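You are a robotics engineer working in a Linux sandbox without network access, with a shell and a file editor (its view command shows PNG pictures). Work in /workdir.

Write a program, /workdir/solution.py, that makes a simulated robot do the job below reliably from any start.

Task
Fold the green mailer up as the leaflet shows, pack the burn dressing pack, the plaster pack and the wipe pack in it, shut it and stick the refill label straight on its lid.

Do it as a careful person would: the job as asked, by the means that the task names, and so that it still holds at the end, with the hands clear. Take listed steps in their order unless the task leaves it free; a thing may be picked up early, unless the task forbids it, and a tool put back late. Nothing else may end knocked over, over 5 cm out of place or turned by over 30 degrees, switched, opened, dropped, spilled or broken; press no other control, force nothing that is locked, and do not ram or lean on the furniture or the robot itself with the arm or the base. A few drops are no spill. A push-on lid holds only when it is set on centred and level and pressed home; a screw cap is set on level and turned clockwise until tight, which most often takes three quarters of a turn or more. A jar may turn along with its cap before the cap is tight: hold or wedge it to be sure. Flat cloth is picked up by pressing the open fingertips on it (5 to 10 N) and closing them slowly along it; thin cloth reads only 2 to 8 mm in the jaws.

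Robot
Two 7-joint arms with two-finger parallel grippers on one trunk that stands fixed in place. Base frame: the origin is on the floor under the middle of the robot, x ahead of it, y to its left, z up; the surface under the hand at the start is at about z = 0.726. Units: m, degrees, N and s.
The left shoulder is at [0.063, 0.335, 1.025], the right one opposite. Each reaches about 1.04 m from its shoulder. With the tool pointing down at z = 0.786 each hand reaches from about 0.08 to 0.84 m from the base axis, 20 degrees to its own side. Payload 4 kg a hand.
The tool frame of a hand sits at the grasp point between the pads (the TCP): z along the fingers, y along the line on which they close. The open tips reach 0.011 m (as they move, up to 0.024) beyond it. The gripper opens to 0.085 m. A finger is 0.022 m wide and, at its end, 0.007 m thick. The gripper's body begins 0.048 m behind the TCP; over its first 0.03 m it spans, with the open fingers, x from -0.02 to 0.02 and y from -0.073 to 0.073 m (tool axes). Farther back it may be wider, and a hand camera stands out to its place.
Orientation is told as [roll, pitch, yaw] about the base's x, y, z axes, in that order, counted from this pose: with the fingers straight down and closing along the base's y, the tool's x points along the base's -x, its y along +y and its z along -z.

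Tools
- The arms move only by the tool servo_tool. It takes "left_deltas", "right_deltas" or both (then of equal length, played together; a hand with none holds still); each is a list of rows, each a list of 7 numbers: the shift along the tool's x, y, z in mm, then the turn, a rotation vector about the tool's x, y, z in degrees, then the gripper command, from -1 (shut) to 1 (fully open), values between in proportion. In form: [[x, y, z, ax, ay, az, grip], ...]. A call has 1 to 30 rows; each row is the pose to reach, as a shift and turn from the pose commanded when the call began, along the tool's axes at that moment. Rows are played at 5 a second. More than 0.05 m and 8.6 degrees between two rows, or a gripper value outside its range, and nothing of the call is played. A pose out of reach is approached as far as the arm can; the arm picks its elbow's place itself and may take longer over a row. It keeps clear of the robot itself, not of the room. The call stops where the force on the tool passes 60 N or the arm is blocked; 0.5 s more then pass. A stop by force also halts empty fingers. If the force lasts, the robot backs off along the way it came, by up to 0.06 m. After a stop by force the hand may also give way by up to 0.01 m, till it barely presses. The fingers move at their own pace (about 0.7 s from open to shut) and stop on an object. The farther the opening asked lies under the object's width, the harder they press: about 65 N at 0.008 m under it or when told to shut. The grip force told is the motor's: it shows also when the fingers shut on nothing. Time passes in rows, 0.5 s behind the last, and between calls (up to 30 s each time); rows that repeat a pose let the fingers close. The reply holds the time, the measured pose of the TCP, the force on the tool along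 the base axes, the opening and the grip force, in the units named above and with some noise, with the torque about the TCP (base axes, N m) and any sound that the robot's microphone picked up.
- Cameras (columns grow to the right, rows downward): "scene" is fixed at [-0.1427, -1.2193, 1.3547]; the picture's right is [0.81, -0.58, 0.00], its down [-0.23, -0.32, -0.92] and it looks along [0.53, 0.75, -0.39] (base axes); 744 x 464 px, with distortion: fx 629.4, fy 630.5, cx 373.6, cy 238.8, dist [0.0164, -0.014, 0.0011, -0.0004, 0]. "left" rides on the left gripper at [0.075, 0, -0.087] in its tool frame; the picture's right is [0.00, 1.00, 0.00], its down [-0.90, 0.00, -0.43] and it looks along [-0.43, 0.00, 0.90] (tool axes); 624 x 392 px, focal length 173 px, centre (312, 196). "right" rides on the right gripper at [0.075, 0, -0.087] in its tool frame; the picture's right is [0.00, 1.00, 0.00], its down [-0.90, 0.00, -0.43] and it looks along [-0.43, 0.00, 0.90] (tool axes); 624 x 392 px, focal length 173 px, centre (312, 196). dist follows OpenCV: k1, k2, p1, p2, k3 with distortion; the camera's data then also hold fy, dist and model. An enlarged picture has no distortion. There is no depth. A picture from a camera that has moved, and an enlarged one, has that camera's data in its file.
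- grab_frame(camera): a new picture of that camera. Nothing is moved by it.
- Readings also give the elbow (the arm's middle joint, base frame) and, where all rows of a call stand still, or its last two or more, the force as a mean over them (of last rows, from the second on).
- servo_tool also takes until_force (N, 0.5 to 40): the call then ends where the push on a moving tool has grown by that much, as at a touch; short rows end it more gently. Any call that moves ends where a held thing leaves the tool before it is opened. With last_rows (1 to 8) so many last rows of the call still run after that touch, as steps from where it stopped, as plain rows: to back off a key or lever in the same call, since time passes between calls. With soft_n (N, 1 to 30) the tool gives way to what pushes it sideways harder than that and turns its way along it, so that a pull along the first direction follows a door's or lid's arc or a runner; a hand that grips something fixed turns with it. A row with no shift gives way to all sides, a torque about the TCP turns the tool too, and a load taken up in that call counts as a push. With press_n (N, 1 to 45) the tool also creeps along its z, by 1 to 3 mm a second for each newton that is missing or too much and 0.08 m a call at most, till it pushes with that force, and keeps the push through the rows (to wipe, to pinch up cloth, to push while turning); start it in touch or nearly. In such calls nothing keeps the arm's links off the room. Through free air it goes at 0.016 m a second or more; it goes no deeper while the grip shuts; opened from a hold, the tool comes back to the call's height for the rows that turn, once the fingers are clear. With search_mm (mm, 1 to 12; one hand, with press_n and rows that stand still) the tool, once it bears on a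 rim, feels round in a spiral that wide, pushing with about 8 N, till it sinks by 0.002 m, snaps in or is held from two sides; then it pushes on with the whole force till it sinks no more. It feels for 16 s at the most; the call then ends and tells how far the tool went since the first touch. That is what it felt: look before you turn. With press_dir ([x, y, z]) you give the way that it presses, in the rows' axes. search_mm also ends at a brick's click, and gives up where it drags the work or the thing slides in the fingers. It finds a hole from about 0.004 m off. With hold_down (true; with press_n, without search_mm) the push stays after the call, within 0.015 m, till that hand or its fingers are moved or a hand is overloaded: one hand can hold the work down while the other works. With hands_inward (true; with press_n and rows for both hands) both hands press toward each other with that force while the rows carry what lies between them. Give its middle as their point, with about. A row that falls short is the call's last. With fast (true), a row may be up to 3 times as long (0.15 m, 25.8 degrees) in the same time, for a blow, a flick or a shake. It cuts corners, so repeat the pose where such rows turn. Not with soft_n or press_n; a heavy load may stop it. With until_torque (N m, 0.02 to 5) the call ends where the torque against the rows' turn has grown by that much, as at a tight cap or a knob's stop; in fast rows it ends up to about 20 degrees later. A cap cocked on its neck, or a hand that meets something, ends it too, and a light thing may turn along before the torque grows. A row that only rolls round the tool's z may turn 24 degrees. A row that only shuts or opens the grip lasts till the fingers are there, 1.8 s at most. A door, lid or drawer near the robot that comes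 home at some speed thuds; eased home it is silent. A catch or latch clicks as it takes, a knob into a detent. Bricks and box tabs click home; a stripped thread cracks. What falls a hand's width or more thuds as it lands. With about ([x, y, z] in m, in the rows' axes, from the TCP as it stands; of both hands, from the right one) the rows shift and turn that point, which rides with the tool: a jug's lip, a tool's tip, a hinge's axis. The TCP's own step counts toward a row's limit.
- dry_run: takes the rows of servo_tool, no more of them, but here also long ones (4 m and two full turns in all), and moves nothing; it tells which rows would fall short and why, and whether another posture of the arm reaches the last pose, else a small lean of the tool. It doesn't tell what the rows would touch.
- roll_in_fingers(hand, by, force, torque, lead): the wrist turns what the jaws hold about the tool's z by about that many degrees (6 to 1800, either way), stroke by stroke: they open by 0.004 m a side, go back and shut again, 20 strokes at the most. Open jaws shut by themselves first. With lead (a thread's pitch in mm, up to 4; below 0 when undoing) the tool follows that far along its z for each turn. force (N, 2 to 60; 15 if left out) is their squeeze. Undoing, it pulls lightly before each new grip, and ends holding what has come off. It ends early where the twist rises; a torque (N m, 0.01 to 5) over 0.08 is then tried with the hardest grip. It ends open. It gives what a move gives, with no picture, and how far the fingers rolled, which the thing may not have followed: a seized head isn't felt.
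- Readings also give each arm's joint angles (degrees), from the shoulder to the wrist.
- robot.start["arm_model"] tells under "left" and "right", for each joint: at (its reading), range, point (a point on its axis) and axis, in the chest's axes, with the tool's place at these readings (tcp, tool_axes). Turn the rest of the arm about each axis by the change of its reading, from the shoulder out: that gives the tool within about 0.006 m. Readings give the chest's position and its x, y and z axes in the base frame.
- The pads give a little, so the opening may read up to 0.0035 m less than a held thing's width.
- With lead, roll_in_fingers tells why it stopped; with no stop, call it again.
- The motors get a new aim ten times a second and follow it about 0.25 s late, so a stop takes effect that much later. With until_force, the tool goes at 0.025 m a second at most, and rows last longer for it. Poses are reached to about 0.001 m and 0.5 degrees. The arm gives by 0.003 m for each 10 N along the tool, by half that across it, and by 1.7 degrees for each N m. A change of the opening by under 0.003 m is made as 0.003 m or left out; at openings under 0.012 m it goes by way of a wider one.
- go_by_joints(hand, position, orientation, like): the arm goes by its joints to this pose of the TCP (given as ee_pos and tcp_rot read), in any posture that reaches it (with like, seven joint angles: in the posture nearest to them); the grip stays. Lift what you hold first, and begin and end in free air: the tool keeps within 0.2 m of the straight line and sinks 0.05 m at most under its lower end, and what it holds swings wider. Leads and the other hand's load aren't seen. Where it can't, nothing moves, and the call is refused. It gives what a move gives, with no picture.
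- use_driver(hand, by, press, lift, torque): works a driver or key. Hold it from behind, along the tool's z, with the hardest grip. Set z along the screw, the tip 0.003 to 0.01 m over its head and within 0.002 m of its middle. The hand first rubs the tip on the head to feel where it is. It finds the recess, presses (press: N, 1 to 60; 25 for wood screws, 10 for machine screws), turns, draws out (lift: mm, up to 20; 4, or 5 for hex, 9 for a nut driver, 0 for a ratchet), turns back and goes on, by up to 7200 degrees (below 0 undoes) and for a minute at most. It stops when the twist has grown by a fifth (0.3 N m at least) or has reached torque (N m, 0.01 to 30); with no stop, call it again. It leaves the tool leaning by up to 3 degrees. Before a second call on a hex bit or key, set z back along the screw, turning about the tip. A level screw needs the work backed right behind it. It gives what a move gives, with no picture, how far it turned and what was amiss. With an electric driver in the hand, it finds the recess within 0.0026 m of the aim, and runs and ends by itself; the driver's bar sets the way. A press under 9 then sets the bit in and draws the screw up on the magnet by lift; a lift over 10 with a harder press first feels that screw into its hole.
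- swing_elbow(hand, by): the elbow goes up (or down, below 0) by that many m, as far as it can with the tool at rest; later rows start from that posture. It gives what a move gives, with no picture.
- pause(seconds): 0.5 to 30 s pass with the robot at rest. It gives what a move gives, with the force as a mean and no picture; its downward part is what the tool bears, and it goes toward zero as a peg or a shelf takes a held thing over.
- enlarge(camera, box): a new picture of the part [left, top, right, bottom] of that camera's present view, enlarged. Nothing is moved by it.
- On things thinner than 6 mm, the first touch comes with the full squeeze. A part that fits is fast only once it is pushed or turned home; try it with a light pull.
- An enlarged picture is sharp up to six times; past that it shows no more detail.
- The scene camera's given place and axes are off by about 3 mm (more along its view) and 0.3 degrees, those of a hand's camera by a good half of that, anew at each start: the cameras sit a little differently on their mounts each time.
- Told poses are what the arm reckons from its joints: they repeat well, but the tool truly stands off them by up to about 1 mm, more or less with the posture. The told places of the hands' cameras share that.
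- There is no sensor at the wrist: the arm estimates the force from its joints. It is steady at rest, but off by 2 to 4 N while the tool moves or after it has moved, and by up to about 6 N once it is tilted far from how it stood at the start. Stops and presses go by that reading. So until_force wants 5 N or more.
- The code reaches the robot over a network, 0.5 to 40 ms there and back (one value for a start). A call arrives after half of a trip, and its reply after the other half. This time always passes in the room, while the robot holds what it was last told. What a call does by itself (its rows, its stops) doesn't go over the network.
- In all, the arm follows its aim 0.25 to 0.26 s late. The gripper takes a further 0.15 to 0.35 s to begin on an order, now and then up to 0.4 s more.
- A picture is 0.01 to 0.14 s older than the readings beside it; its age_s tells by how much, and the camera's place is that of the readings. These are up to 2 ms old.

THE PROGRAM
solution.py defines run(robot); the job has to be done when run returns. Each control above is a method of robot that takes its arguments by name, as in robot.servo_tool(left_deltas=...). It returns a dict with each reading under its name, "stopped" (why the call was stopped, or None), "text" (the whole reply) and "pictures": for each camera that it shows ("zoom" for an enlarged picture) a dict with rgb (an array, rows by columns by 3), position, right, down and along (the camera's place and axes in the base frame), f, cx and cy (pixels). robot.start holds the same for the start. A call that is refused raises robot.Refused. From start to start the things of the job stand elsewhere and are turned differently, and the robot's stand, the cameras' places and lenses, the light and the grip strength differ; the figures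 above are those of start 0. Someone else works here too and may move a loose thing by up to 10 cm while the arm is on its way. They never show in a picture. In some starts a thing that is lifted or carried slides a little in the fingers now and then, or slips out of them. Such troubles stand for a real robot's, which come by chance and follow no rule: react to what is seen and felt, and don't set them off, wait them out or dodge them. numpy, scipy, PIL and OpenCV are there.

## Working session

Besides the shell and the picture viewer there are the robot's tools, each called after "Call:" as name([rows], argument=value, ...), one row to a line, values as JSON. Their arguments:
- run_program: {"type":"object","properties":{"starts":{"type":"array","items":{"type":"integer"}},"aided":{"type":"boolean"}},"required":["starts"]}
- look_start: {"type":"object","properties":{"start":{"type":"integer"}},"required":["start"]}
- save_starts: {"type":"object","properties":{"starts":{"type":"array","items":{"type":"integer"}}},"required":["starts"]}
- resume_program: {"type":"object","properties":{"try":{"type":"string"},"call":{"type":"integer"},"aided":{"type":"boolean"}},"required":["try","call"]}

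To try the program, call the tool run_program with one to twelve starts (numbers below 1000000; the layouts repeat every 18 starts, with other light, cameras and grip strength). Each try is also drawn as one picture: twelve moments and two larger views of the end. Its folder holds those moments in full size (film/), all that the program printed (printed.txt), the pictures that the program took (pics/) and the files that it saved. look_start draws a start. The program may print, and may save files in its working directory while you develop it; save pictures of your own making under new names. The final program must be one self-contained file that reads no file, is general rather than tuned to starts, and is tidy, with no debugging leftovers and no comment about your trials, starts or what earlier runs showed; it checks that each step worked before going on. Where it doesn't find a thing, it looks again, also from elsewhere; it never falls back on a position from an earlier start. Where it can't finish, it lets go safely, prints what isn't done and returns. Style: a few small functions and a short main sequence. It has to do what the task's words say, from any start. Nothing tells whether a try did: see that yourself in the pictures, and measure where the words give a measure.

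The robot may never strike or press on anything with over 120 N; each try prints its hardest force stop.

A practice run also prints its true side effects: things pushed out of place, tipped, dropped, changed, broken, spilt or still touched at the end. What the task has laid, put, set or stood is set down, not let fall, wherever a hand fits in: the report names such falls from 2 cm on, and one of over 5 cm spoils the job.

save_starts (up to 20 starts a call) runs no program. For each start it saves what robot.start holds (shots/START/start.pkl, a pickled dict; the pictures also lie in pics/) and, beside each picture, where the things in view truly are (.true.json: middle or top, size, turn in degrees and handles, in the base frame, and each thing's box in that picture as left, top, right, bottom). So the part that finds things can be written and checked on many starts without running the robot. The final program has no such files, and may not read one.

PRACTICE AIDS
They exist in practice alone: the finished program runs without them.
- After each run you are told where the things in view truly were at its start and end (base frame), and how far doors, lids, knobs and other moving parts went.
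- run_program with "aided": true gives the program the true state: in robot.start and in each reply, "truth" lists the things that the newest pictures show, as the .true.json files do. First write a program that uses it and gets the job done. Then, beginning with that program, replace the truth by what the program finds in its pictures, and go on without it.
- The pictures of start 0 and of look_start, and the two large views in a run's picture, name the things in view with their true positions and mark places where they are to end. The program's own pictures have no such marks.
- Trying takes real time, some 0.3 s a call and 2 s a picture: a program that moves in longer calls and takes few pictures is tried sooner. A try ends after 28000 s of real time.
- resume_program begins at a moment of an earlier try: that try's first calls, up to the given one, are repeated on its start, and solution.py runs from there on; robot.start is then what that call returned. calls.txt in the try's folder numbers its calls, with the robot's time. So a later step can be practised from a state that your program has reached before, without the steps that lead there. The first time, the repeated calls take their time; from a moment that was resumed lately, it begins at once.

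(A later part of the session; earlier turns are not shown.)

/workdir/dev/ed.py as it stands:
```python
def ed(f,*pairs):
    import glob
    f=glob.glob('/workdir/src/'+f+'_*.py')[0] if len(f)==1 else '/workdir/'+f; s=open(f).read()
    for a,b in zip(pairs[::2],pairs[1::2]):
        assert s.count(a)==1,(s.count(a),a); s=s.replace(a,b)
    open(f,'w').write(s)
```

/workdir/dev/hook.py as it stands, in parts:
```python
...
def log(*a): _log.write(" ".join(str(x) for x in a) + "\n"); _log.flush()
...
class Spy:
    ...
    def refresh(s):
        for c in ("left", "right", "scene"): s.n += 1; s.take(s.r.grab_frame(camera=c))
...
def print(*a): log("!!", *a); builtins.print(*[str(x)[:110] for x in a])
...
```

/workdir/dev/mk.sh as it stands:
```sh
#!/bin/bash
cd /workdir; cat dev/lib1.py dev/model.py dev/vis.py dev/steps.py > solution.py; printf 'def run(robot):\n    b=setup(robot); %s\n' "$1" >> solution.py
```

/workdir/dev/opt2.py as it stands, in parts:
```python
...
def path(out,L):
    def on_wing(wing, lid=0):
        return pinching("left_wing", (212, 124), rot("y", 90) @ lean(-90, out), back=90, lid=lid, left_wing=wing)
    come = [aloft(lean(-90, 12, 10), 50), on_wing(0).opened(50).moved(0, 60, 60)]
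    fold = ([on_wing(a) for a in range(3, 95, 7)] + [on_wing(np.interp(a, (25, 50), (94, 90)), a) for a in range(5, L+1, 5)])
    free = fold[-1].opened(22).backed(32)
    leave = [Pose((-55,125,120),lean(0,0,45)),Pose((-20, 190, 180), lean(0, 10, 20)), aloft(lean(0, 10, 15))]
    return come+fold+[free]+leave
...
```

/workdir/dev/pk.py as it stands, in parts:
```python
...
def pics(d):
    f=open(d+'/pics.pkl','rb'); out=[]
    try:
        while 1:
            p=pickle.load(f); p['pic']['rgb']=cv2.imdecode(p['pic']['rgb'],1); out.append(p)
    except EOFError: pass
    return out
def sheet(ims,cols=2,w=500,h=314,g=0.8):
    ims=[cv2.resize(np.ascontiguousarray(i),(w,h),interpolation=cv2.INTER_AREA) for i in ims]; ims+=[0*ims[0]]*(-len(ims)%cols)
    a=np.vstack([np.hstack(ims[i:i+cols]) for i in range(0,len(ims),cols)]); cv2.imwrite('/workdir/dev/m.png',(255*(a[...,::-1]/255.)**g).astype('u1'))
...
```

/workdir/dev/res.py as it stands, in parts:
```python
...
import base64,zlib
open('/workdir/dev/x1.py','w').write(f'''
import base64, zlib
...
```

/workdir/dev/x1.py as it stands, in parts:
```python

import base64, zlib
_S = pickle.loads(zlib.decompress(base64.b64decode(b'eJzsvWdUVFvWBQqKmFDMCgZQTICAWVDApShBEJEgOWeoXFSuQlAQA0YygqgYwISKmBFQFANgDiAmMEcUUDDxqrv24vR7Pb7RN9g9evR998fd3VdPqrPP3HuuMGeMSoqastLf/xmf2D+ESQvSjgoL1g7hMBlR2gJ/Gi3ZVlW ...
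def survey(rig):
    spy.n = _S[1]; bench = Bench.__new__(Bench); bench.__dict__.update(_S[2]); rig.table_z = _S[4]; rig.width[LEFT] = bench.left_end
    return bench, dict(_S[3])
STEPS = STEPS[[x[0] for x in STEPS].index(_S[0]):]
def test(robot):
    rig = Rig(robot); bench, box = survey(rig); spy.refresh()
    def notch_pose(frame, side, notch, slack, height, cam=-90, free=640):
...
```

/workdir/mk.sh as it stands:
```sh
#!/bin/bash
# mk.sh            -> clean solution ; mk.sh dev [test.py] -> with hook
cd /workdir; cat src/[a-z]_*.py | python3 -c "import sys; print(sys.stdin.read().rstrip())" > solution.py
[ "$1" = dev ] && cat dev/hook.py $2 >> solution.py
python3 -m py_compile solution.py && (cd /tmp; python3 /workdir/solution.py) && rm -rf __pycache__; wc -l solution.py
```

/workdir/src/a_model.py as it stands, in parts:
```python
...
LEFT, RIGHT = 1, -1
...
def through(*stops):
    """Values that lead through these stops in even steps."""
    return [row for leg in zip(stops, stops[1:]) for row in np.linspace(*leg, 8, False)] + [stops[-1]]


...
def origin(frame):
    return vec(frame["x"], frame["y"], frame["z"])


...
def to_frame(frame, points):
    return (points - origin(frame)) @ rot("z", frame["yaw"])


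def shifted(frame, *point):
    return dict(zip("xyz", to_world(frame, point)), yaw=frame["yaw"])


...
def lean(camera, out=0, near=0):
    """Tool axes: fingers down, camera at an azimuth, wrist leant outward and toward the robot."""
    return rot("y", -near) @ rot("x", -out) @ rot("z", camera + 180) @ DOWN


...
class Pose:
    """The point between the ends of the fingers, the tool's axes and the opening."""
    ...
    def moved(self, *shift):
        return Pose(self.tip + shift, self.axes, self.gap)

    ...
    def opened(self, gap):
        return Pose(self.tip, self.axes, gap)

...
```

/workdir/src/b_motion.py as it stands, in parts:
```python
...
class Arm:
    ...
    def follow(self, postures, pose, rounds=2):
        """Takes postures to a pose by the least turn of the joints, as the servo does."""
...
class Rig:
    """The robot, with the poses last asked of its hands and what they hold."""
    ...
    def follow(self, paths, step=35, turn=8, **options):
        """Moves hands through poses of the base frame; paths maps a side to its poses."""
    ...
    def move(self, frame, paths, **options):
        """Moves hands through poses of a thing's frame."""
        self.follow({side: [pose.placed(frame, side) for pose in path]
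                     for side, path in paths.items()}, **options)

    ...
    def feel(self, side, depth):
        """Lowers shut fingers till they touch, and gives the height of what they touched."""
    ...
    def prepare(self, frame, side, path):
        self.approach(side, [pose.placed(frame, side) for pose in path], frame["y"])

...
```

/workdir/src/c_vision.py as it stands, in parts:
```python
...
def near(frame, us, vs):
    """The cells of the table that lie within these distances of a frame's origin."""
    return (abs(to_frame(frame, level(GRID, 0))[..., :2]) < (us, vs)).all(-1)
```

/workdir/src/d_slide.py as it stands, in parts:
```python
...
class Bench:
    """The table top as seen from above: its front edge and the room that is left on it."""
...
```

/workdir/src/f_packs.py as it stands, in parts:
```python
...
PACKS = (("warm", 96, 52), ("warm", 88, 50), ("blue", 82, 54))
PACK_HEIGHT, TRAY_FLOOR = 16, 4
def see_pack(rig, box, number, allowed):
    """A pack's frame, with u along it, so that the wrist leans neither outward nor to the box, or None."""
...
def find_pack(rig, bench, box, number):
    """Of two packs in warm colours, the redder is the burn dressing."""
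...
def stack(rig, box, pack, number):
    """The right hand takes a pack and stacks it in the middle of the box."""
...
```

```bash
cd /workdir && cat src/c_vision.py; ls runs | tail -12; grep -n "== pack" runs/092_start141/log.txt; sed -n '/== pack the burn/,$p' runs/092_start141/log.txt | cut -c1-220 | head -70
```

```text
# ---------------------------------------------------------------- seeing

CELL = 4.0
GRID = np.stack(np.meshgrid(np.arange(240, 1040, CELL), np.arange(-900, 900, CELL),
                            indexing="ij"), -1)


def cells(points):
    index = ((points[..., :2] - GRID[0, 0]) / CELL).round().astype(int)
    return tuple(np.moveaxis(index.clip(0, np.subtract(GRID.shape[:2], 1)), -1, 0))


def patch(us, vs, count=12):
    """Points spread over a rectangle."""
    return level(np.stack(np.meshgrid(np.linspace(*us, count), np.linspace(*vs, count)), -1), 0)


def rectangle(us, vs):
    return patch(us, vs, 2).reshape(4, 3)[[0, 1, 3, 2]]


class View:
    """A hand camera's picture. Its colours are log ratios, counted from those of the table."""

    def __init__(self, picture, find_tint):
        self.eye, self.focal = vec(*picture["position"]) * 1000, picture["f"]
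        self.axes = vec(picture["right"], picture["down"], picture["along"])
        self.centre = vec(picture["cx"], picture["cy"]) - 0.5
        r, g, b = cv2.split(np.log(cv2.GaussianBlur(picture["rgb"].astype("f4"), (0, 0), 0.7) + 3))
        self.colours = np.dstack([r - g, b - g, (r + g + b) / 3])
        self.colours -= find_tint(self)
        red, blue, light = cv2.split(self.colours)
        green = np.clip(8 * np.minimum(-red - 0.2, 0.1 - blue - 0.35 * red), -1, 1)
        green[(light < -1.2) & (green < 0.5) | (light < -2.4)] = 0
        self.scores = {"green": green, "pale": -green,
                       "warm": np.where(light > -1.7, np.tanh(8 * (red - 0.08)), -1),
                       "blue": np.where(light > -1.7, np.tanh(7 * (blue - red.clip(-0.18) - 0.36)), -1)}

    def table_tint(self, table_z):
        seen = self.sample(self.colours, patch((460, 840), (-700, 500), 80) + (0, 0, table_z))
        seen = seen[(seen[..., 0] > -0.2) & (seen[..., 2] > 4)]
        check(len(seen), "the table is not in view")
        tint = np.median(seen, 0)
        for _ in range(5):
            off = np.linalg.norm((seen - tint)[:, :2], axis=1)
            tint = np.median(seen[off <= np.median(off)], 0)
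        return tint

    def tint_against(self, other, table_z):
        """The tint that gives this picture the colours of another from the same place."""
        spots = level(GRID, table_z)
        off = self.sample(self.colours, spots) - other.sample(other.colours, spots)
        off = off[(other.sample(other.scores["pale"], spots) > 0.5) & np.isfinite(off).all(-1)]
        check(len(off), "the table is not in view")
        return np.median(off, 0)

    def project(self, points):
        seen = (points - self.eye) @ self.axes.T
        return self.centre + self.focal * seen[..., :2] / np.maximum(seen[..., 2:], 10)

    def sample(self, image, points):
        return cv2.remap(image, self.project(points).astype("f4"), None, cv2.INTER_LINEAR,
                         borderValue=(np.nan,) * 3)

    def cover(self, colour, outlines):
        """How much of a colour the near faces of some cards take in, less the other colours."""
        mask = np.zeros(self.colours.shape[:2], "u1")
        for outline in outlines:
            normal = np.linalg.svd(outline - outline[0])[2][2]
            face = outline + normal * np.sign((self.eye - outline[0]) @ normal) * CARD / 2
            cv2.fillPoly(mask, [(self.project(face) * 16).round().astype("i4")], 255, cv2.LINE_AA, 4)
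        return float((mask * self.scores[colour]).sum(dtype=float))


def snapshot(rig, side, around=None):
    """A hand camera's view, enlarged on some points if they are given."""
    def own_tint(view):
        if side not in rig.tints:
            rig.tints[side] = view.table_tint(rig.table_z)
        return rig.tints[side]

    view = View(rig.call("grab_frame", camera=HANDS[side])["pictures"][HANDS[side]], own_tint)
    if around is None:
        return view
    spots, size = view.project(around).reshape(-1, 2), vec(*view.colours.shape[1::-1])
    corners = np.r_[(spots.min(0) - 12).clip(0, size - 60), (spots.max(0) + 12).clip(60, size)]
    reply = rig.call("enlarge", camera=HANDS[side], box=corners.astype(int).tolist())
    return View(reply["pictures"]["zoom"], lambda zoom: zoom.tint_against(view, rig.table_z))


def overview(rig, side, y, x=520):
    """Takes a hand high over the table, with its camera looking down."""
    rig.approach(side, [Pose((x, y, rig.table_z + 350), lean(0, 0, 15))])
    rig.jaws(side, 0)


def stand_back(rig, y, x=520):
    for side in sorted(HANDS, key=lambda side: side * (rig.aim[side].tip[1] - y)):
        overview(rig, side, y + 220 * side, x)


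def mailer_outlines(box):
    frames = panel_frames(box)
    return [to_world(box, level(panel[3], 0) @ frames[name][0].T + frames[name][1])
            for name, panel in PANELS.items()]


def search(views, colour, shape, z, allowed=True):
    """Tries a flat shape all over the table in every turn; gives its best frame and mean score."""
    plan = np.max([np.nan_to_num(view.sample(view.scores[colour], level(GRID, z)), nan=-0.5)
                   for view in views], 0)
    plan, found = np.where(allowed, plan, -1), []
    for yaw in range(-180, 180, 6):
        stamp = np.zeros((161, 161), "f4")
        for outline in shape(dict(x=0, y=0, z=0, yaw=yaw)):
            cv2.fillPoly(stamp, [(outline[:, 1::-1] / CELL + 80).round().astype("i4")], 1)
        match = cv2.filter2D(plan + 1, -1, stamp / stamp.sum(), borderType=cv2.BORDER_CONSTANT) - 1
        found.append((match.max(), *GRID.reshape(-1, 2)[match.argmax()], yaw))
    score, x, y, yaw = max(found)
    return dict(x=x, y=y, z=z, yaw=yaw), score


def fit(views, colour, shape, frame, polish=600, **steps):
    """Changes a frame's values, by ever smaller steps, till its shape covers a colour best."""
    def changed(counts):
        return {**frame, **{name: frame[name] + n * steps[name] for name, n in zip(steps, counts)}}

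    def misfit(counts):
        trial = changed(counts)
        outlines, likely = shape(trial), all(-10 <= trial.get(name, 0) <= 115 for name in PANELS)
        doubt = 2000 * sum(abs(trial[name] - frame[name]) for name in steps if name in PANELS)
        return doubt - sum(view.cover(colour, outlines) for view in views) if likely else 1e12

    steps = {"x": 6, "y": 6, "yaw": 3, **steps}
    counts, ways = np.zeros(len(steps)), np.eye(len(steps))
    best = misfit(counts)
    for scale in (1, 0.5, 0.25):
        before = None
        while best != before:
            before = best
            for way in np.r_[ways, -ways] * scale:
                if (value := misfit(counts + way)) < best:
                    counts, best = counts + way, value
    found = optimize.minimize(misfit, counts, method="Nelder-Mead", options=dict(
        initial_simplex=np.r_[[counts], counts + ways / 2], xatol=0.02, fatol=np.inf, maxfev=polish))
    return changed(found.x)


def look(rig, box, **creases):
    """Measures the mailer's place and its loose creases, given the angles that they should have."""
    def cover(frame):
        return sum(view.cover("green", mailer_outlines(frame)) for view in views)

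    def matches(guess):
        match = functools.partial(fit, views, "green", mailer_outlines)
        around = [{**guess, **shifted(guess, *spot), "yaw": guess["yaw"] + turn}
                  for turn in (-25, 0, 25) for spot in patch((-105, 105), (-105, 105), 7).reshape(-1, 3)]
        for rough in match(max(around, key=cover), 30), match(guess, 30, x=0, y=0, yaw=0, **loose):
            yield match(rough, **loose)

    unchanged = {crease: box.get(crease, 0) for crease in creases}
    box.update(creases)
    loose = {crease: 20 for crease in PANELS if crease in box and crease not in box["fixed"]}
    for _ in range(4):
        guesses = {**box, **creases}, {**box, **unchanged}
        outlines = [outline for guess in guesses for outline in mailer_outlines(guess)]
        views = [snapshot(rig, side, np.vstack(outlines)) for side in HANDS]
        hoped, other = (max(matches(guess), key=cover) for guess in guesses)
        box.update(other if cover(other) > 1.02 * cover(hoped) else hoped)
        if apart(box, guesses[0]) < 20:
            return
    raise Trouble("the mailer is not to be seen")


def find_printed(rig, side, colour, length, width, z, allowed):
    """Finds a thing by its coloured band. The frame is the band's, with the small print at -u."""
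    def band(frame):
        return [to_world(frame, rectangle((-width / 2, width / 2), (-length / 2, length / 2)))]

    def colours(frame, us):
        spots = to_world(frame, patch(us, (-0.42 * length, 0.42 * length), 60))
        return np.nan_to_num(view.sample(view.colours, spots)).T

    def small_print(frame):
        light = colours(frame, (-width / 2 - 21, -width / 2 - 3))[2]
        return np.minimum(abs(np.diff(light, 2)), 0.15).mean()

    frame, score = search([snapshot(rig, side)], colour, band, z, allowed)
    if score < 0.1:
        return None
    view = snapshot(rig, side, to_world(frame, rectangle((-45, 45), (-60, 60))))
    frame = fit([view], colour, band, frame)
    red, blue, _ = colours(frame, (-width / 3, width / 3)).mean((1, 2))
    frame["hue"] = azimuth((red + 0.05, blue - 0.13))
    return max(frame, {**frame, "yaw": wrap(frame["yaw"] + 180)}, key=small_print)


def near(frame, us, vs):
    """The cells of the table that lie within these distances of a frame's origin."""
    return (abs(to_frame(frame, level(GRID, 0))[..., :2]) < (us, vs)).all(-1)

090_start113
091_start113
092_start126
092_start130
092_start132
092_start133
092_start134
092_start135
092_start140
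092_start141
092_start144
092_start163
184:== pack the burn dressing pack after call 207
207:== pack the burn dressing pack after call 243
223:== pack the burn dressing pack after call 269
239:== pack the burn dressing pack after call 295
255:== pack the burn dressing pack after call 321
== pack the burn dressing pack after call 207
208 approach/swing:380 t545 L[-18,232,310]F[0,0,1]g0.0/47 q[44,24,60,91,-49,70,-60] box[603,-44,1,0] 
209 approach/swing:380 t554 R[-19,-229,309]F[1,-2,0]g0.0/45 q[10,20,27,88,-38,68,-58] box[603,-44,1,0] 
210 put_in/centre_box:1040 t557 L[-6,131,35]F[0,0,2]g56.0/0 R[-6,-128,35]F[-1,-2,0]g56.4/0 box[603,-44,1,0] 
211 put_in/centre_box:1041 t559 L[-7,110,34]F[0,5,0]g56.0/1 R[-6,-110,35]F[0,-7,-1]g56.4/0 box[604,-42,1,0] 
212 put_in/centre_box:1043 t560 L[-7,110,34]F[-1,3,0]g56.0/1 R[-6,-110,35]F[-1,-7,0]g56.4/0 box[629,-44,0,0] 
213 put_in/centre_box:1044 t563 L[-18,230,309]F[0,-2,0]g0.0/46 R[-18,-229,310]F[-1,-2,-1]g0.0/47 box[628,-44,0,0] 
  LOOK err [1.6, -1.0, 0.3, -0.1]  2s
218 approach/swing:380 t569 R[-107,-356,350]F[1,0,-1]g0.0/47 q[7,9,21,88,-7,69,15] box[628,-44,0,0] 
219 overview/jaws:347 t570 R[-107,-356,350]F[1,0,-1]g0.0/46 box[628,-44,0,0] 
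226 approach/swing:380 t575 R[82,-357,145]F[0,0,1]g0.0/46 q[-32,47,-44,82,40,44,-17] box[628,-44,0,0] riw=89
227 put_in/stack:1103 t577 R[62,-358,95]F[0,-2,0]g74.4/0 box[628,-44,0,0] 
231 put_in/stack:1108 t578 R[84,-358,41]F[1,1,0]g74.4/0 box[628,-44,0,0]  dressing[688,-381,746,-176,0]
232 put_in/stack:1109 t580 R[84,-358,24]F[0,-1,2]g74.4/1 box[628,-44,0,0]  dressing[689,-381,746,-176,0] >> stopped in row 1 (right hand): the force on the tool changed by as much as was asked; the commanded pose now lie
!! Trying to pack the burn dressing pack: a move stopped: stopped in row 1 (right hand): the force on the tool changed by as much as was asked; the commanded pose now lies on the row's line, as far along as the tool got.
233 let_go/release:401 t582 R[83,-358,24]F[0,1,3]g85.2/0 box[628,-44,0,0]  dressing[689,-380,746,-176,0] plaster[706,-319,746,-179,0] wipe[716,-486,746,-174,0] tray[711,-401,741,-177,0]
234 let_go/release:402 t583 R[61,-360,79]F[-1,-1,-1]g85.2/0 box[628,-44,0,0] 
235 attempt/let_go:416 t586 R[61,-360,310]F[0,0,-1]g85.2/0 box[628,-44,0,0] 
236 approach/swing:380 t589 L[-108,219,350]F[-1,0,1]g0.0/46 q[58,15,48,84,-8,71,-11] box[628,-44,0,0] 
237 overview/jaws:347 t590 L[-108,219,350]F[-1,0,1]g0.0/46 box[628,-44,0,0] 
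238 approach/swing:380 t592 R[-109,-221,349]F[0,0,0]g85.2/0 q[-31,16,-54,88,19,69,-25] box[628,-44,0,0] 
239 overview/jaws:347 t594 R[-105,-221,337]F[0,0,0]g0.0/47 box[628,-44,0,0] 
  LOOK err [2.7, -0.3, 0.3, 0.1]  2s
== pack the burn dressing pack after call 243
244 approach/swing:380 t598 R[-28,-236,350]F[-3,0,0]g0.0/47 q[-23,26,-49,72,25,76,-23] box[628,-44,0,0] 
245 overview/jaws:347 t599 R[-28,-236,350]F[-3,0,0]g0.0/46 box[628,-44,0,0] 
252 approach/swing:380 t603 R[62,-337,144]F[-2,1,2]g0.0/47 q[-32,44,-45,87,43,42,-22] box[628,-44,0,0] 
253 put_in/stack:1103 t604 R[30,-338,94]F[0,1,-1]g71.6/0 box[628,-44,0,0] 
257 put_in/stack:1108 t606 R[62,-337,41]F[-2,1,1]g74.0/0 box[628,-44,0,0] 
258 put_in/stack:1109 t608 R[62,-337,24]F[-2,1,3]g74.0/1 box[628,-44,0,0]  wipe[716,-486,746,-175,0] >> stopped in row 1 (right hand): the force on the tool changed by as much as was asked; the commanded pose now lies on
!! Trying to pack the burn dressing pack: a move stopped: stopped in row 1 (right hand): the force on the tool changed by as much as was asked; the commanded pose now lies on the row's line, as far along as the tool got.
259 let_go/release:401 t610 R[62,-337,24]F[-2,0,2]g85.2/2 box[628,-44,0,0]  dressing[690,-379,746,-177,0] plaster[707,-318,746,-179,0] wipe[716,-485,746,-175,0] tray[712,-401,741,-177,0]
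260 let_go/release:402 t611 R[39,-338,78]F[2,-1,0]g84.8/0 box[628,-44,0,0] 
261 attempt/let_go:416 t614 R[40,-337,309]F[0,1,-1]g84.8/0 box[628,-44,0,0] 
262 approach/swing:380 t615 L[-108,219,350]F[0,0,0]g0.0/45 q[58,15,48,84,-8,72,-11] box[628,-44,0,0] 
263 overview/jaws:347 t616 L[-108,219,350]F[0,0,0]g0.0/45 box[628,-44,0,0] 
264 approach/swing:380 t617 R[-108,-221,350]F[-2,0,0]g84.8/0 q[-32,17,-56,88,20,69,-25] box[628,-44,0,0] 
265 overview/jaws:347 t619 R[-104,-221,337]F[-2,0,1]g0.0/41 box[628,-44,0,0] 
  LOOK err [2.9, -0.3, 0.3, 0.1]  2s
== pack the burn dressing pack after call 269
270 approach/swing:380 t624 R[-148,-477,350]F[1,1,-1]g0.0/42 q[-70,16,-54,85,9,71,17] box[628,-44,0,0] 
271 overview/jaws:347 t625 R[-148,-476,349]F[1,1,-1]g0.0/41 box[628,-44,0,0] 
278 approach/swing:380 t629 R[61,-335,144]F[0,0,1]g0.0/40 q[-32,44,-45,87,43,42,-23] box[628,-44,0,0] 
279 put_in/stack:1103 t630 R[18,-338,93]F[0,0,1]g68.8/0 box[628,-44,0,0] 
283 put_in/stack:1108 t632 R[63,-335,40]F[0,-1,1]g74.8/0 box[628,-44,0,0] 
284 put_in/stack:1109 t634 R[64,-335,24]F[1,1,4]g74.8/0 box[628,-44,0,0]  plaster[708,-318,746,-179,0] wipe[717,-485,746,-175,0] >> stopped in row 1 (right hand): the force on the tool changed by as much as was asked; th
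!! Trying to pack the burn dressing pack: a move stopped: stopped in row 1 (right hand): the force on the tool changed by as much as was asked; the commanded pose now lies on the row's line, as far along as the tool got.
285 let_go/release:401 t635 R[62,-335,23]F[-1,0,4]g85.2/0 box[628,-44,0,0]  dressing[690,-378,746,-177,0] plaster[708,-317,746,-179,0] tray[712,-400,741,-177,0]
286 let_go/release:402 t636 R[41,-337,78]F[0,0,-1]g85.2/0 box[628,-44,0,0] 
287 attempt/let_go:416 t639 R[42,-334,310]F[0,0,-1]g85.2/0 box[628,-44,0,0] 
288 approach/swing:380 t640 L[-108,219,349]F[0,-1,0]g0.0/46 q[58,15,48,84,-8,71,-11] box[628,-44,0,0] 
289 overview/jaws:347 t641 L[-108,219,349]F[0,-1,0]g0.0/46 box[628,-44,0,0] 
290 approach/swing:380 t643 R[-108,-220,350]F[-1,1,-1]g85.2/0 q[-33,17,-57,88,21,69,-26] box[628,-44,0,0] 
291 overview/jaws:347 t645 R[-104,-220,337]F[-2,1,0]g0.0/47 box[628,-44,0,0] 
  LOOK err [2.8, -0.0, 0.3, 0.1]  2s
== pack the burn dressing pack after call 295
296 approach/swing:380 t649 R[-178,-106,350]F[0,0,0]g0.0/46 q[-21,13,-65,90,23,74,-46] box[628,-44,0,0] 
297 overview/jaws:347 t650 R[-177,-106,350]F[0,0,0]g0.0/47 box[628,-44,0,0] 
304 approach/swing:380 t654 R[64,-335,144]F[-1,-2,0]g0.0/47 q[-32,45,-45,86,44,42,-23] box[628,-44,0,0] 
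305 put_in/stack:1103 t655 R[8,-337,95]F[-1,0,1]g74.4/0 box[628,-44,0,0] 
309 put_in/stack:1108 t656 R[64,-335,39]F[-2,0,0]g74.4/0 box[628,-44,0,0] 
310 put_in/stack:1109 t658 R[63,-335,24]F[-2,0,2]g74.8/1 box[628,-44,0,0]  dressing[691,-378,746,-177,0] >> stopped in row 1 (right hand): the force on the tool changed by as much as was asked; the commanded pose now lie
!! Trying to pack the burn dressing pack: a move stopped: stopped in row 1 (right hand): the force on the tool changed by as much as was asked; the commanded pose now lies on the row's line, as far along as the tool got.
311 let_go/release:401 t660 R[63,-335,24]F[-2,0,2]g85.2/0 box[628,-44,0,0]  plaster[709,-317,746,-179,0] wipe[717,-484,746,-175,0] tray[713,-399,741,-177,0]
312 let_go/release:402 t661 R[41,-336,78]F[0,-2,-1]g85.2/0 box[628,-44,0,0] 
313 attempt/let_go:416 t664 R[41,-335,310]F[-1,0,-1]g85.2/0 box[628,-44,0,0] 
314 approach/swing:380 t664 L[-108,219,349]F[-1,0,-1]g0.0/45 q[58,15,48,84,-8,71,-11] box[628,-44,0,0] 
315 overview/jaws:347 t666 L[-108,219,349]F[-1,0,-1]g0.0/46 box[628,-44,0,0] 
316 approach/swing:380 t667 R[-108,-220,350]F[0,1,-1]g85.2/0 q[-33,17,-57,88,21,70,-27] box[628,-44,0,0] 
317 overview/jaws:347 t669 R[-104,-220,337]F[-1,0,0]g0.0/30 box[628,-44,0,0] 
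```

```bash
cd /workdir && ls runs/092_start141 runs/092_start141/pics | head -60; cat dev/pk.py | head -60; cat dev/sol.py
```

```text
runs/092_start141:
calls.txt
film
film.png
log.txt
pics
pics.pkl
printed.txt
solution.py
state.pkl

runs/092_start141/pics:
000_left.json
000_left.png
000_right.json
000_right.png
000_scene.json
000_scene.png
007_left.json
007_left.png
008_right.json
008_right.png
013_left.json
013_left.png
014_zoom.json
014_zoom.png
015_right.json
015_right.png
016_zoom.json
016_zoom.png
028_left.json
028_left.png
029_zoom.json
029_zoom.png
030_right.json
030_right.png
031_zoom.json
031_zoom.png
048_left.json
048_left.png
049_zoom.json
049_zoom.png
050_right.json
050_right.png
051_zoom.json
051_zoom.png
080_left.json
080_left.png
081_zoom.json
081_zoom.png
082_right.json
082_right.png
083_zoom.json
083_zoom.png
105_left.json
105_left.png
106_zoom.json
106_zoom.png
107_right.json
107_right.png
import pickle,cv2,glob,numpy as np
def pics(d):
    f=open(d+'/pics.pkl','rb'); out=[]
    try:
        while 1:
            p=pickle.load(f); p['pic']['rgb']=cv2.imdecode(p['pic']['rgb'],1); out.append(p)
    except EOFError: pass
    return out
def sheet(ims,cols=2,w=500,h=314,g=0.8):
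    ims=[cv2.resize(np.ascontiguousarray(i),(w,h),interpolation=cv2.INTER_AREA) for i in ims]; ims+=[0*ims[0]]*(-len(ims)%cols)
    a=np.vstack([np.hstack(ims[i:i+cols]) for i in range(0,len(ims),cols)]); cv2.imwrite('/workdir/dev/m.png',(255*(a[...,::-1]/255.)**g).astype('u1'))
def film(d): return [cv2.imread(x)[...,::-1] for x in sorted(glob.glob(d+'/film/*'))]
def run(n): return sorted(glob.glob(f'/workdir/runs/{n:03d}_*'))[0]
import sys,os,pickle,json,glob,time
exec(compile(''.join(open(f).read() for f in sorted(glob.glob('/workdir/src/[a-z]_*.py'))),'solution.py','exec'))
from pk import pics,sheet
class Replay:
    def __init__(s,d,n=0,z=726): s.P={p['n']:p for p in pics('/workdir/runs/'+d)}; s.n=n; s.table_z=z; s.tints={(1 if p["cam"]=="left" else -1):View(p["pic"],lambda v:0).table_tint(z) for p in list(s.P.values())[:2] if p["name"]=="grab_frame"}
    def call(s,name,**k):
        p=s.P[s.n]; s.n+=1; assert p['name']==name; s.T=p['T']; return dict(pictures=dict.fromkeys(('zoom','left','right'),p['pic']))
def states(d):
    f=open('/workdir/runs/'+d+'/state.pkl','rb'); out=[]
    try:
        while 1: out.append(pickle.load(f))
    except EOFError: return out
def truth(i):
    T={}
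    for f in glob.glob(f'/workdir/shots/{i}/pics/*.true.json'):
        for t in json.load(open(f))['things']: T[t['name']]=t
    return T
def draw(pic,outlines,col=(255,0,0),im=None):
    v=View(pic,lambda v:0); im=np.ascontiguousarray(pic['rgb']).copy() if im is None else im
    for o in outlines: cv2.polylines(im,[v.project(o).round().astype('i4')],True,col,1)
    return im
```

```bash
cd /workdir && python3 - <<'E'
import json,glob,numpy as np
for s in sorted(glob.glob('shots/*'),key=lambda p:int(p.split('/')[-1]))[:20]:
    T={}
    for f in glob.glob(s+'/pics/*.true.json'):
        d=json.load(open(f))
        for t in (d if isinstance(d,list) else d.get('things',d.get('truth'))): T[t['name']]=t
    tr=[t for n,t in T.items() if 'tray' in n]
    if not tr: continue
    tr=tr[0]; a=np.radians(tr['yaw']); R=np.array([[np.cos(a),-np.sin(a)],[np.sin(a),np.cos(a)]])
    o=f"{s} tray {np.round(np.array(tr['centre'])*1000)} {np.round(np.array(tr['size'])*1000)} {tr['yaw']:.0f}"
    for n,t in sorted(T.items()):
        if n.endswith('pack'): o+=f" {n[:4]}{np.round((np.array(t['centre'][:2])-tr['centre'][:2])@R*1000).astype(int).tolist()} {(t['yaw']-tr['yaw']+90)%180-90:.0f}"
    print(o)
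E
```

```text
shots/0 tray [ 599. -557.  732.] [156. 290.  14.] 122 burn[0, 0] 0 plas[0, -84] -2 wipe[0, 85] 2
shots/2 tray [ 626. -524.  732.] [156. 290.  14.] -140 burn[0, 0] 0 plas[-1, -83] -2 wipe[0, 85] 2
shots/3 tray [ 502. -464.  738.] [156. 290.  14.] -5 burn[0, 0] 0 plas[-1, -83] -2 wipe[0, 85] 2
shots/4 tray [ 578. -557.  733.] [156. 290.  14.] -73 burn[0, 0] 0 plas[0, -84] -2 wipe[-1, 85] 2
shots/5 tray [ 643. -429.  732.] [156. 290.  14.] 110 burn[0, 0] 0 plas[0, -83] -2 wipe[0, 85] 2
shots/6 tray [ 612. -397.  733.] [156. 290.  14.] -113 burn[0, 0] 0 plas[0, -82] -2 wipe[-1, 85] 2
shots/9 tray [ 566. -413.  744.] [156. 290.  14.] -85 burn[0, 0] 0 plas[0, -83] -2 wipe[0, 84] 2
shots/10 tray [ 589. -516.  729.] [156. 290.  14.] 109 burn[0, 0] 0 plas[0, -83] -2 wipe[1, 84] 2
shots/11 tray [ 500. -445.  729.] [156. 290.  14.] 167 burn[0, 0] 0 plas[-1, -83] -2 wipe[0, 85] 2
shots/12 tray [ 692. -373.  732.] [156. 290.  14.] 144 burn[0, 0] 0 plas[0, -83] -2 wipe[0, 85] 2
shots/13 tray [ 665. -332.  739.] [156. 290.  14.] -10 burn[0, 0] 0 plas[0, -83] -2 wipe[0, 85] 2
shots/15 tray [ 710. -402.  741.] [156. 290.  14.] -177 burn[0, 0] 0 plas[1, -83] -2 wipe[-1, 85] 3
shots/16 tray [ 689. -461.  734.] [156. 290.  14.] 179 burn[0, 0] 0 plas[0, -83] -2 wipe[1, 85] 2
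shots/18 tray [ 599. -557.  732.] [156. 290.  14.] 122 burn[0, 0] 0 plas[0, -84] -2 wipe[0, 85] 2
shots/19 tray [ 617. -412.  735.] [156. 290.  14.] 53 burn[0, 0] 0 plas[0, -83] -2 wipe[-1, 84] 2
```

```bash
cd /workdir/dev && python3 - <<'E'
from pk import *
P=pics('/workdir/runs/092_start141')
sel=[p for p in P if 219<=p['n']<=257]
print([(p['n'],p['name'],p['cam'],p['who'][3]) for p in sel])
ims=[p['pic']['rgb'] for p in sel if p['n'] in (220,228,230,246,254,256)]
sheet(ims,cols=2,w=624,h=392)
E
cd /workdir; python3 - <<'E'
import glob,re,numpy as np
# how the packs were moved in the aided runs
import sys; sys.path.insert(0,'dev')
import pickle
for d in sorted(glob.glob('runs/0[6-9]*')):
    try: f=open(d+'/pics.pkl','rb')
    except: continue
    first=None
    try:
        while 1:
            p=pickle.load(f)
            if 'see_pack' in p['who']:
                T=p['T']; tr=[t for n,t in T.items() if 'tray' in n]
                if not tr: break
                tr=tr[0]; a=np.radians(tr['yaw']); R=np.array([[np.cos(a),-np.sin(a)],[np.sin(a),np.cos(a)]])
                o=[]
                for (n,t),v in zip(sorted((n,t) for n,t in T.items() if n.endswith('pack')),(0,-83,85)):
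                    q=(np.array(t['centre'][:2])-tr['centre'][:2])@R*1000
                    if 8<np.hypot(q[0],q[1]-v)<110: o.append(f"{n[:4]}{np.round(q).astype(int).tolist()} {(t['yaw']-tr['yaw']+90)%180-90:.0f}")
                if o and o!=first: print(d,p['n'],o); first=o
    except EOFError: pass
E
```

```text
[(220, 'grab_frame', 'right', 'find_pack'), (221, 'grab_frame', 'right', 'find_pack'), (222, 'enlarge', 'right', 'find_pack'), (223, 'grab_frame', 'right', 'find_pack'), (224, 'grab_frame', 'right', 'find_pack'), (225, 'enlarge', 'right', 'find_pack'), (228, 'grab_frame', 'right', 'stack'), (229, 'grab_frame', 'right', 'stack'), (230, 'enlarge', 'right', 'stack'), (240, 'grab_frame', 'left', 'attempt'), (241, 'enlarge', 'left', 'attempt'), (242, 'grab_frame', 'right', 'attempt'), (243, 'enlarge', 'right', 'attempt'), (246, 'grab_frame', 'right', 'find_pack'), (247, 'grab_frame', 'right', 'find_pack'), (248, 'enlarge', 'right', 'find_pack'), (249, 'grab_frame', 'right', 'find_pack'), (250, 'grab_frame', 'right', 'find_pack'), (251, 'enlarge', 'right', 'find_pack'), (254, 'grab_frame', 'right', 'stack'), (255, 'grab_frame', 'right', 'stack'), (256, 'enlarge', 'right', 'stack')]
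runs/064_start14 340 ['wipe[1, 75] 3']
runs/064_start14 375 ['wipe[4, 41] 5']
runs/064_start14 410 ['wipe[8, 12] 5']
runs/064_start14 445 ['wipe[9, 4] 3']
runs/080_start86 383 ['wipe[20, 8] 8']
runs/087_start131 274 ['plas[15, -23] -2']
```

View /workdir/dev/m.png

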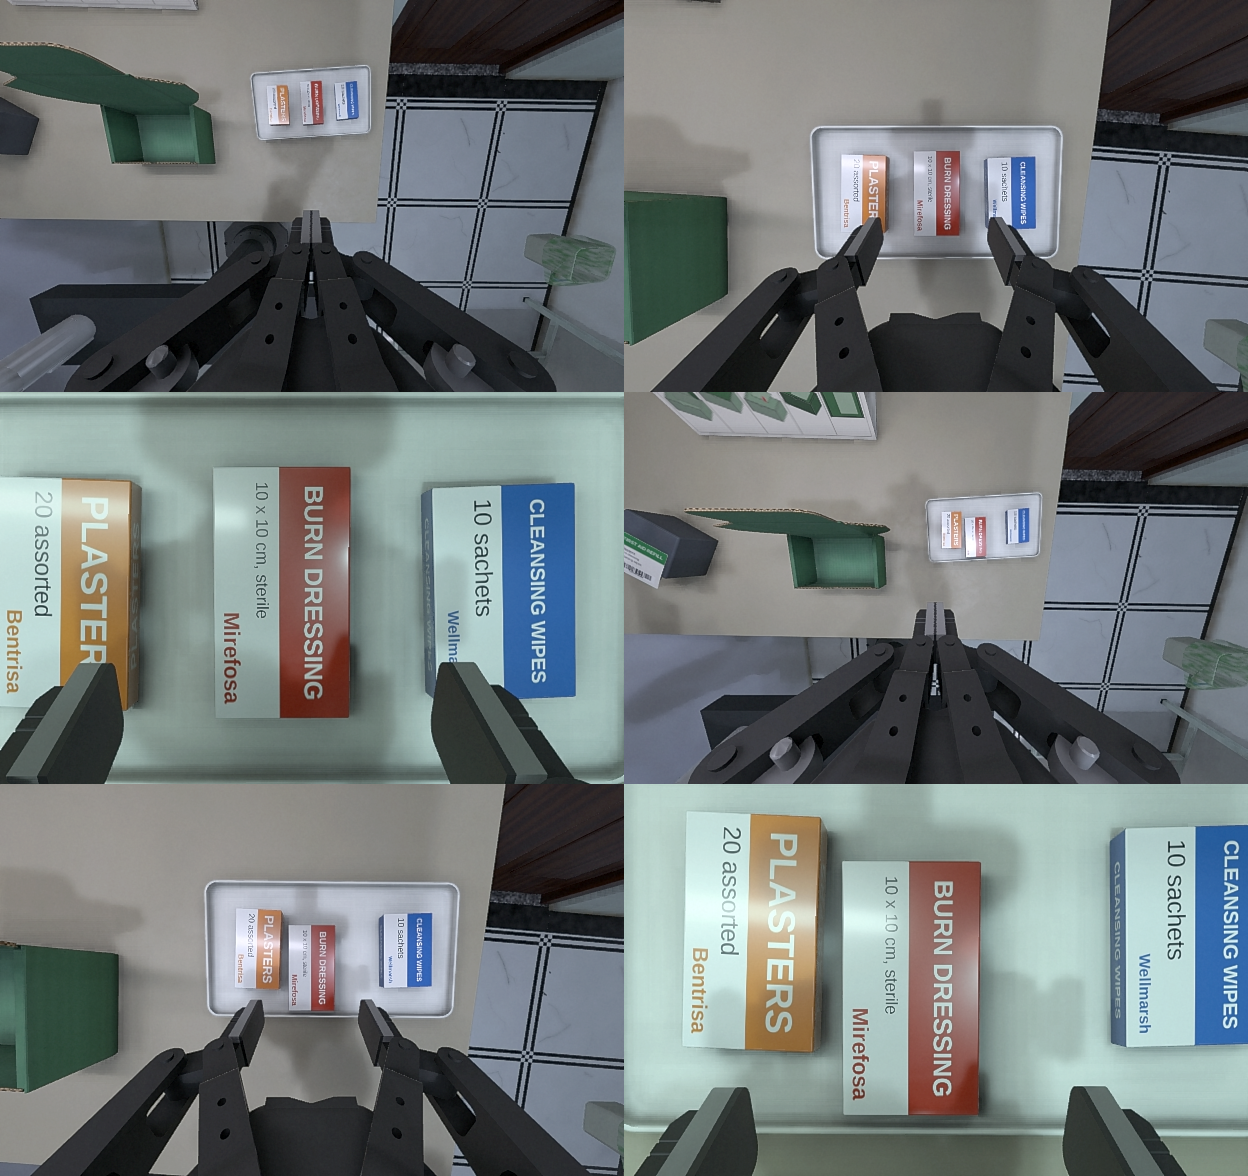

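```bash
cd /workdir && cat > dev/res2.py <<'E'
"""res2.py FOLDER CALL -> writes dev/x1.py that resumes at the step begun after that call"""
import sys,pickle,base64,zlib
f=open(f'/workdir/runs/{sys.argv[1]}/state.pkl','rb')
while 1:
    s=pickle.load(f)
    if s[1]==int(sys.argv[2]): break
open('/workdir/dev/x1.py','w').write(f'''
import base64, zlib
_S = pickle.loads(zlib.decompress(base64.b64decode({base64.b64encode(zlib.compress(pickle.dumps(s)))!r})))
def survey(rig):
    spy.n = _S[1]; bench = Bench.__new__(Bench); bench.__dict__.update(_S[2]); rig.table_z = _S[4]; rig.width[LEFT] = bench.left_end
    return bench, dict(_S[3])
STEPS = STEPS[[x[0] for x in STEPS].index(_S[0]):]
''')
print(s[0],s[1])
E
python3 dev/res2.py 092_start141 243
cat > dev/x8.py <<'E'

def test(robot):
    rig = Rig(robot); bench, box = survey(rig)
    pack = find_pack(rig, bench, box, 0)
    tip = Pose((0, 0, PACK_HEIGHT + 15), lean(0, 0, 22))
    rig.prepare(pack, RIGHT, [tip.moved(0, 0, 110), tip])
    for dv, dep in ((22, 1.0), (-22, 2), (22, 3), (-22, 1)):
        rig.move(pack, {RIGHT: [tip.moved(-20, 0, 60)]})
        pack = see_pack(rig, box, 0, near(pack, 70, 45)); log("PACK", pack)
        rig.move(pack, {RIGHT: [tip.moved(10, -dv / 2, 0)]})
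        h = rig.feel(RIGHT, 20); log("top", h - pack["z"])
        p = tip.moved(10, -dv / 2, h - pack["z"] - PACK_HEIGHT - 15 + 4.1 - dep)
        rig.move(pack, {RIGHT: [p, p]})
        spy.refresh()
        rig.move(pack, {RIGHT: [p.moved(0, dv, 0)]}, step=3)
        spy.refresh()
        rig.move(pack, {RIGHT: [p.moved(0, dv, 20)]})
        pack = shifted(pack, 0, -dv / 2, 0)
E
cat dev/x1.py dev/x8.py > dev/x9.py; ./mk.sh dev dev/x9.py
```

```text
pack the burn dressing pack 243
1509 solution.py
```

Call:
resume_program(try="092_start141", call=243, aided=true)

```text
start 141: the program ran to its end; ended at 639 s after 69 calls; force stops 0; side effects: none; picture: runs/093_start141/film.png
truly, at the start (base frame, m): green mailer middle [0.586, 0.061, 0.736], turned -126.0 degrees; burn dressing pack middle [0.71, -0.402, 0.746], turned -177.0 degrees; green mailer inside top [0.589, 0.059, 0.737], turned -126.0 degrees; plaster pack middle [0.705, -0.319, 0.746], turned -179.0 degrees; wipe pack middle [0.715, -0.487, 0.746], turned -174.0 degrees; refill label middle [0.631, 0.395, 0.809], turned -122.0 degrees; green mailer front wall middle [0.508, 0.117, 0.736], turned to 0.0 degrees (shut 90.0, open 0.0); green mailer right front ear middle [0.438, 0.017, 0.736], turned to -0.0 degrees (shut 90.0, open 0.0); green mailer right inner wall middle [0.464, -0.107, 0.736], turned to 0.0 degrees (shut 90.0, open 0.0); green mailer right outer wall middle [0.508, -0.047, 0.736], turned to 0.0 degrees (shut 90.0, open 0.0); green mailer left front ear middle [0.581, 0.216, 0.736], turned to -0.0 degrees (shut 90.0, open 0.0); green mailer right wall top middle [0.486, -0.077, 0.736], turned to 0.0 degrees (shut 90.0, open 0.0); green mailer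 right back ear middle [0.591, -0.093, 0.736], turned to 0.0 degrees (shut 90.0, open 0.0); green mailer right lid wing middle [0.675, -0.142, 0.736], turned to 0.0 degrees (shut 90.0, open 0.0); green mailer left outer wall middle [0.664, 0.169, 0.736], turned to 0.0 degrees (shut 90.0, open 0.0); green mailer back wall middle [0.664, 0.005, 0.736], turned to -0.0 degrees (shut 90.0, open 0.0)
truly, at the end (base frame, m): green mailer middle [0.628, -0.044, 0.736], turned -90.0 degrees; burn dressing pack middle [0.692, -0.388, 0.746], turned -177.0 degrees; green mailer inside top [0.632, -0.044, 0.737], turned -90.0 degrees; plaster pack middle [0.71, -0.308, 0.746], turned -179.0 degrees; wipe pack middle [0.719, -0.476, 0.746], turned -175.0 degrees; refill label middle [0.631, 0.395, 0.809], turned -122.0 degrees; refill tray middle [0.714, -0.391, 0.741], turned -177.0 degrees; green mailer right lid wing middle [0.692, -0.157, 0.865], turned to 0.0 degrees (shut 90.0, open 0.0); green mailer right outer wall middle [0.628, -0.143, 0.77], turned to 89.6 degrees (shut 90.0, open 0.0); green mailer right wall top middle [0.628, -0.139, 0.805], turned to 90.9 degrees (shut 90.0, open 0.0); green mailer right inner wall middle [0.628, -0.135, 0.771], turned to 88.6 degrees (shut 90.0, open 0.0); green mailer left lid wing middle [0.692, 0.069, 0.865], turned to 1.2 degrees (shut 90.0, open 0.0); green mailer tuck flap middle [0.695, -0.044, 0.955], turned to -0.0 degrees (shut 90.0, open 0.0); green mailer left wall top middle [0.629, 0.051, 0.805], turned to 90.2 degrees (shut 90.0, open 0.0); green mailer back wall middle [0.69, -0.044, 0.77], turned to 89.4 degrees (shut 90.0, open 0.0); green mailer lid middle [0.692, -0.044, 0.865], turned to -1.1 degrees (shut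 90.0, open 0.0)
truly, parts that move: green mailer front wall turns from 90 (shut) to 0 (open) degrees: 0 at the start, 0 to 139.9 on the way, 89.8 at the end; green mailer right front ear turns from 90 (shut) to 0 (open) degrees: -0 at the start, -10.2 to 171.9 on the way, 89.6 at the end; green mailer right inner wall turns from 90 (shut) to 0 (open) degrees: 0 at the start, 0 to 99.9 on the way, 88.6 at the end; green mailer right outer wall turns from 90 (shut) to 0 (open) degrees: 0 at the start, 0 to 90.5 on the way, 89.6 at the end; green mailer left front ear turns from 90 (shut) to 0 (open) degrees: -0 at the start, -10.2 to 171.5 on the way, 90 at the end; green mailer right wall top turns from 90 (shut) to 0 (open) degrees: 0 at the start, 0 to 92.5 on the way, 90.9 at the end; green mailer right back ear turns from 90 (shut) to 0 (open) degrees: 0 at the start, -34.8 to 118.5 on the way, 89.5 at the end; green mailer right lid wing turns from 90 (shut) to 0 (open) degrees: 0 at the start, 0 to 0 on the way, 0 at the end
```

```bash
cd /workdir && cut -c1-230 runs/093_start141/log.txt | sed 's/box\[[^]]*\]//; s/>> stopped.*//' 
```

```text
244 approach/swing:380 t596 R[-108,-357,350]F[1,1,0]g0.0/46 q[-50,15,-51,86,12,70,-1]  F=90 lbe=90 lfe=90 liw=89 llw=1 low=90 lwt=90 lid=-1 rfe=90 riw=89 row=90 rwt=91
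245 overview/jaws:347 t598 R[-108,-356,350]F[1,1,0]g0.0/46  
252 approach/swing:380 t601 R[62,-336,145]F[-1,0,0]g0.0/46 q[-29,43,-40,87,37,40,-19]  rbe=90
253 run/test:1499 t602 R[41,-337,94]F[-1,0,-1]g0.0/46  
PACK {'x': np.float64(690.2627442977673), 'y': np.float64(-380.9127857852924), 'z': np.float64(737.8236383808166), 'yaw': np.float64(4.443152162521529), 'hue': np.float32(-5.030283)}
257 run/test:1501 t603 R[72,-325,35]F[-1,-1,0]g0.0/47  B=89
258 test/feel:352 t606 R[72,-325,24]F[-1,0,1]g0.0/47   
top 16.09584220307147
259 run/test:1504 t606 R[72,-325,24]F[1,1,2]g0.0/48  
263 run/test:1506 t609 R[72,-348,24]F[0,2,2]g0.0/47   dressing[690,-400,746,-177,0] plaster[706,-320,746,-179,0] wipe[716,-488,746,-174,0] tray[711,-403,741,-177,0]
267 run/test:1508 t610 R[72,-348,42]F[0,1,-1]g0.0/47   dressing[690,-401,746,-177,0]
268 run/test:1499 t610 R[43,-351,95]F[0,0,-2]g0.0/46  
PACK {'x': np.float64(690.9286504291136), 'y': np.float64(-401.31048855213766), 'z': np.float64(737.8236383808166), 'yaw': np.float64(4.128190889316386), 'hue': np.float32(-4.2054844)}
272 run/test:1501 t612 R[73,-368,35]F[0,-1,0]g0.0/46  
273 test/feel:352 t615 R[74,-367,24]F[-1,0,1]g0.0/48   plaster[707,-320,746,-179,0] wipe[717,-488,746,-174,0] tray[712,-403,741,-177,0] 
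top 15.897845580180388
274 run/test:1504 t616 R[74,-368,24]F[0,0,3]g0.0/48  
278 run/test:1506 t618 R[73,-347,24]F[0,-3,4]g0.0/48   dressing[690,-387,746,-177,0] plaster[707,-307,746,-179,0] wipe[717,-474,746,-175,0] tray[712,-390,741,-177,0]
282 run/test:1508 t619 R[71,-346,41]F[-1,-1,1]g0.0/46   dressing[690,-386,746,-177,0]
283 run/test:1499 t621 R[42,-348,93]F[0,0,0]g0.0/46  
PACK {'x': np.float64(692.4742901032234), 'y': np.float64(-387.0548594498799), 'z': np.float64(737.8236383808166), 'yaw': np.float64(4.476898067772646), 'hue': np.float32(-5.5421515)}
287 run/test:1501 t623 R[73,-332,34]F[-1,0,-1]g0.0/46  
288 test/feel:352 t625 R[74,-332,24]F[-1,0,2]g0.0/46   
top 16.00428887336102
289 run/test:1504 t626 R[74,-332,24]F[-1,-1,5]g0.0/47  
293 run/test:1506 t628 R[75,-353,24]F[0,3,5]g0.0/48   dressing[693,-402,746,-176,0] plaster[710,-322,746,-179,0] wipe[720,-490,746,-174,0] tray[715,-405,741,-177,0]
297 run/test:1508 t629 R[74,-353,40]F[0,0,0]g0.0/47   dressing[692,-402,746,-177,0] plaster[709,-322,746,-179,0] wipe[719,-490,746,-174,0] tray[714,-405,741,-177,0]
298 run/test:1499 t631 R[45,-355,93]F[0,-1,2]g0.0/46  
PACK {'x': np.float64(693.5675598330739), 'y': np.float64(-402.88569518488896), 'z': np.float64(737.8236383808166), 'yaw': np.float64(4.2606139773912455), 'hue': np.float32(-4.516216)}
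302 run/test:1501 t633 R[75,-369,35]F[1,0,0]g0.0/46  
303 test/feel:352 t635 R[76,-368,24]F[0,0,3]g0.0/48   plaster[710,-322,746,-179,0] wipe[720,-490,746,-174,0] 
top 15.998508004055793
304 run/test:1504 t636 R[76,-370,24]F[1,1,3]g0.0/47   tray[715,-405,741,-177,0]
308 run/test:1506 t638 R[75,-349,24]F[0,-3,3]g0.0/48   dressing[692,-388,746,-177,0] plaster[710,-308,746,-179,0] wipe[719,-476,746,-175,0] tray[714,-391,741,-177,0]
312 run/test:1508 t639 R[74,-347,43]F[-1,-1,0]g0.0/46  
```

```bash
cd /workdir && cat dev/ed.py && python3 - <<'E'
import sys; sys.path.insert(0,'dev')
from ed import ed
ed('f','allowed &= ~near(pack, 60, 36)','allowed &= ~near(pack, 60, 30)',
'''def grip_lightly(''','''def make_room(rig, box, pack, number):
    """Where another pack lies too close for a finger, sets a fingertip on each and spreads them."""
    for later in range(number + 1, len(PACKS)):
        other = see_pack(rig, box, later, near(pack, 100, 120) & ~near(pack, 60, 30))
        if other and abs(aside := to_frame(pack, origin(other))[1]) < 76:
            over = Pose((0, -32 * np.sign(aside), PACK_HEIGHT + 15), lean(0, 0, 22), 36)
            rig.prepare(pack, RIGHT, [over.moved(0, 0, 110), over])
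            rig.move(pack, {RIGHT: [over.moved(0, 0, 40), over]})
            rig.feel(RIGHT, 20)
            pressing = rig.aim[RIGHT].moved(0, 0, -1.5)
            rig.follow({RIGHT: [pressing.opened(gap) for gap in through(36, 68) for _ in range(3)]})
            return rig.move(pack, {RIGHT: [over.moved(0, 0, 110).opened(68)]})
    return None


def grip_lightly(''',
'''        stack(rig, box, pack, number)
''','''        if rig.retries:
            make_room(rig, box, pack, number)
        stack(rig, box, pack, number)
''')
E
cat dev/x1.py > dev/x9.py; echo 'STEPS = STEPS[:3]' >> dev/x9.py; ./mk.sh dev dev/x9.py
```

```text
def ed(f,*pairs):
    import glob
    f=glob.glob('/workdir/src/'+f+'_*.py')[0] if len(f)==1 else '/workdir/'+f; s=open(f).read()
    for a,b in zip(pairs[::2],pairs[1::2]):
        assert s.count(a)==1,(s.count(a),a); s=s.replace(a,b)
    open(f,'w').write(s)
1509 solution.py
```

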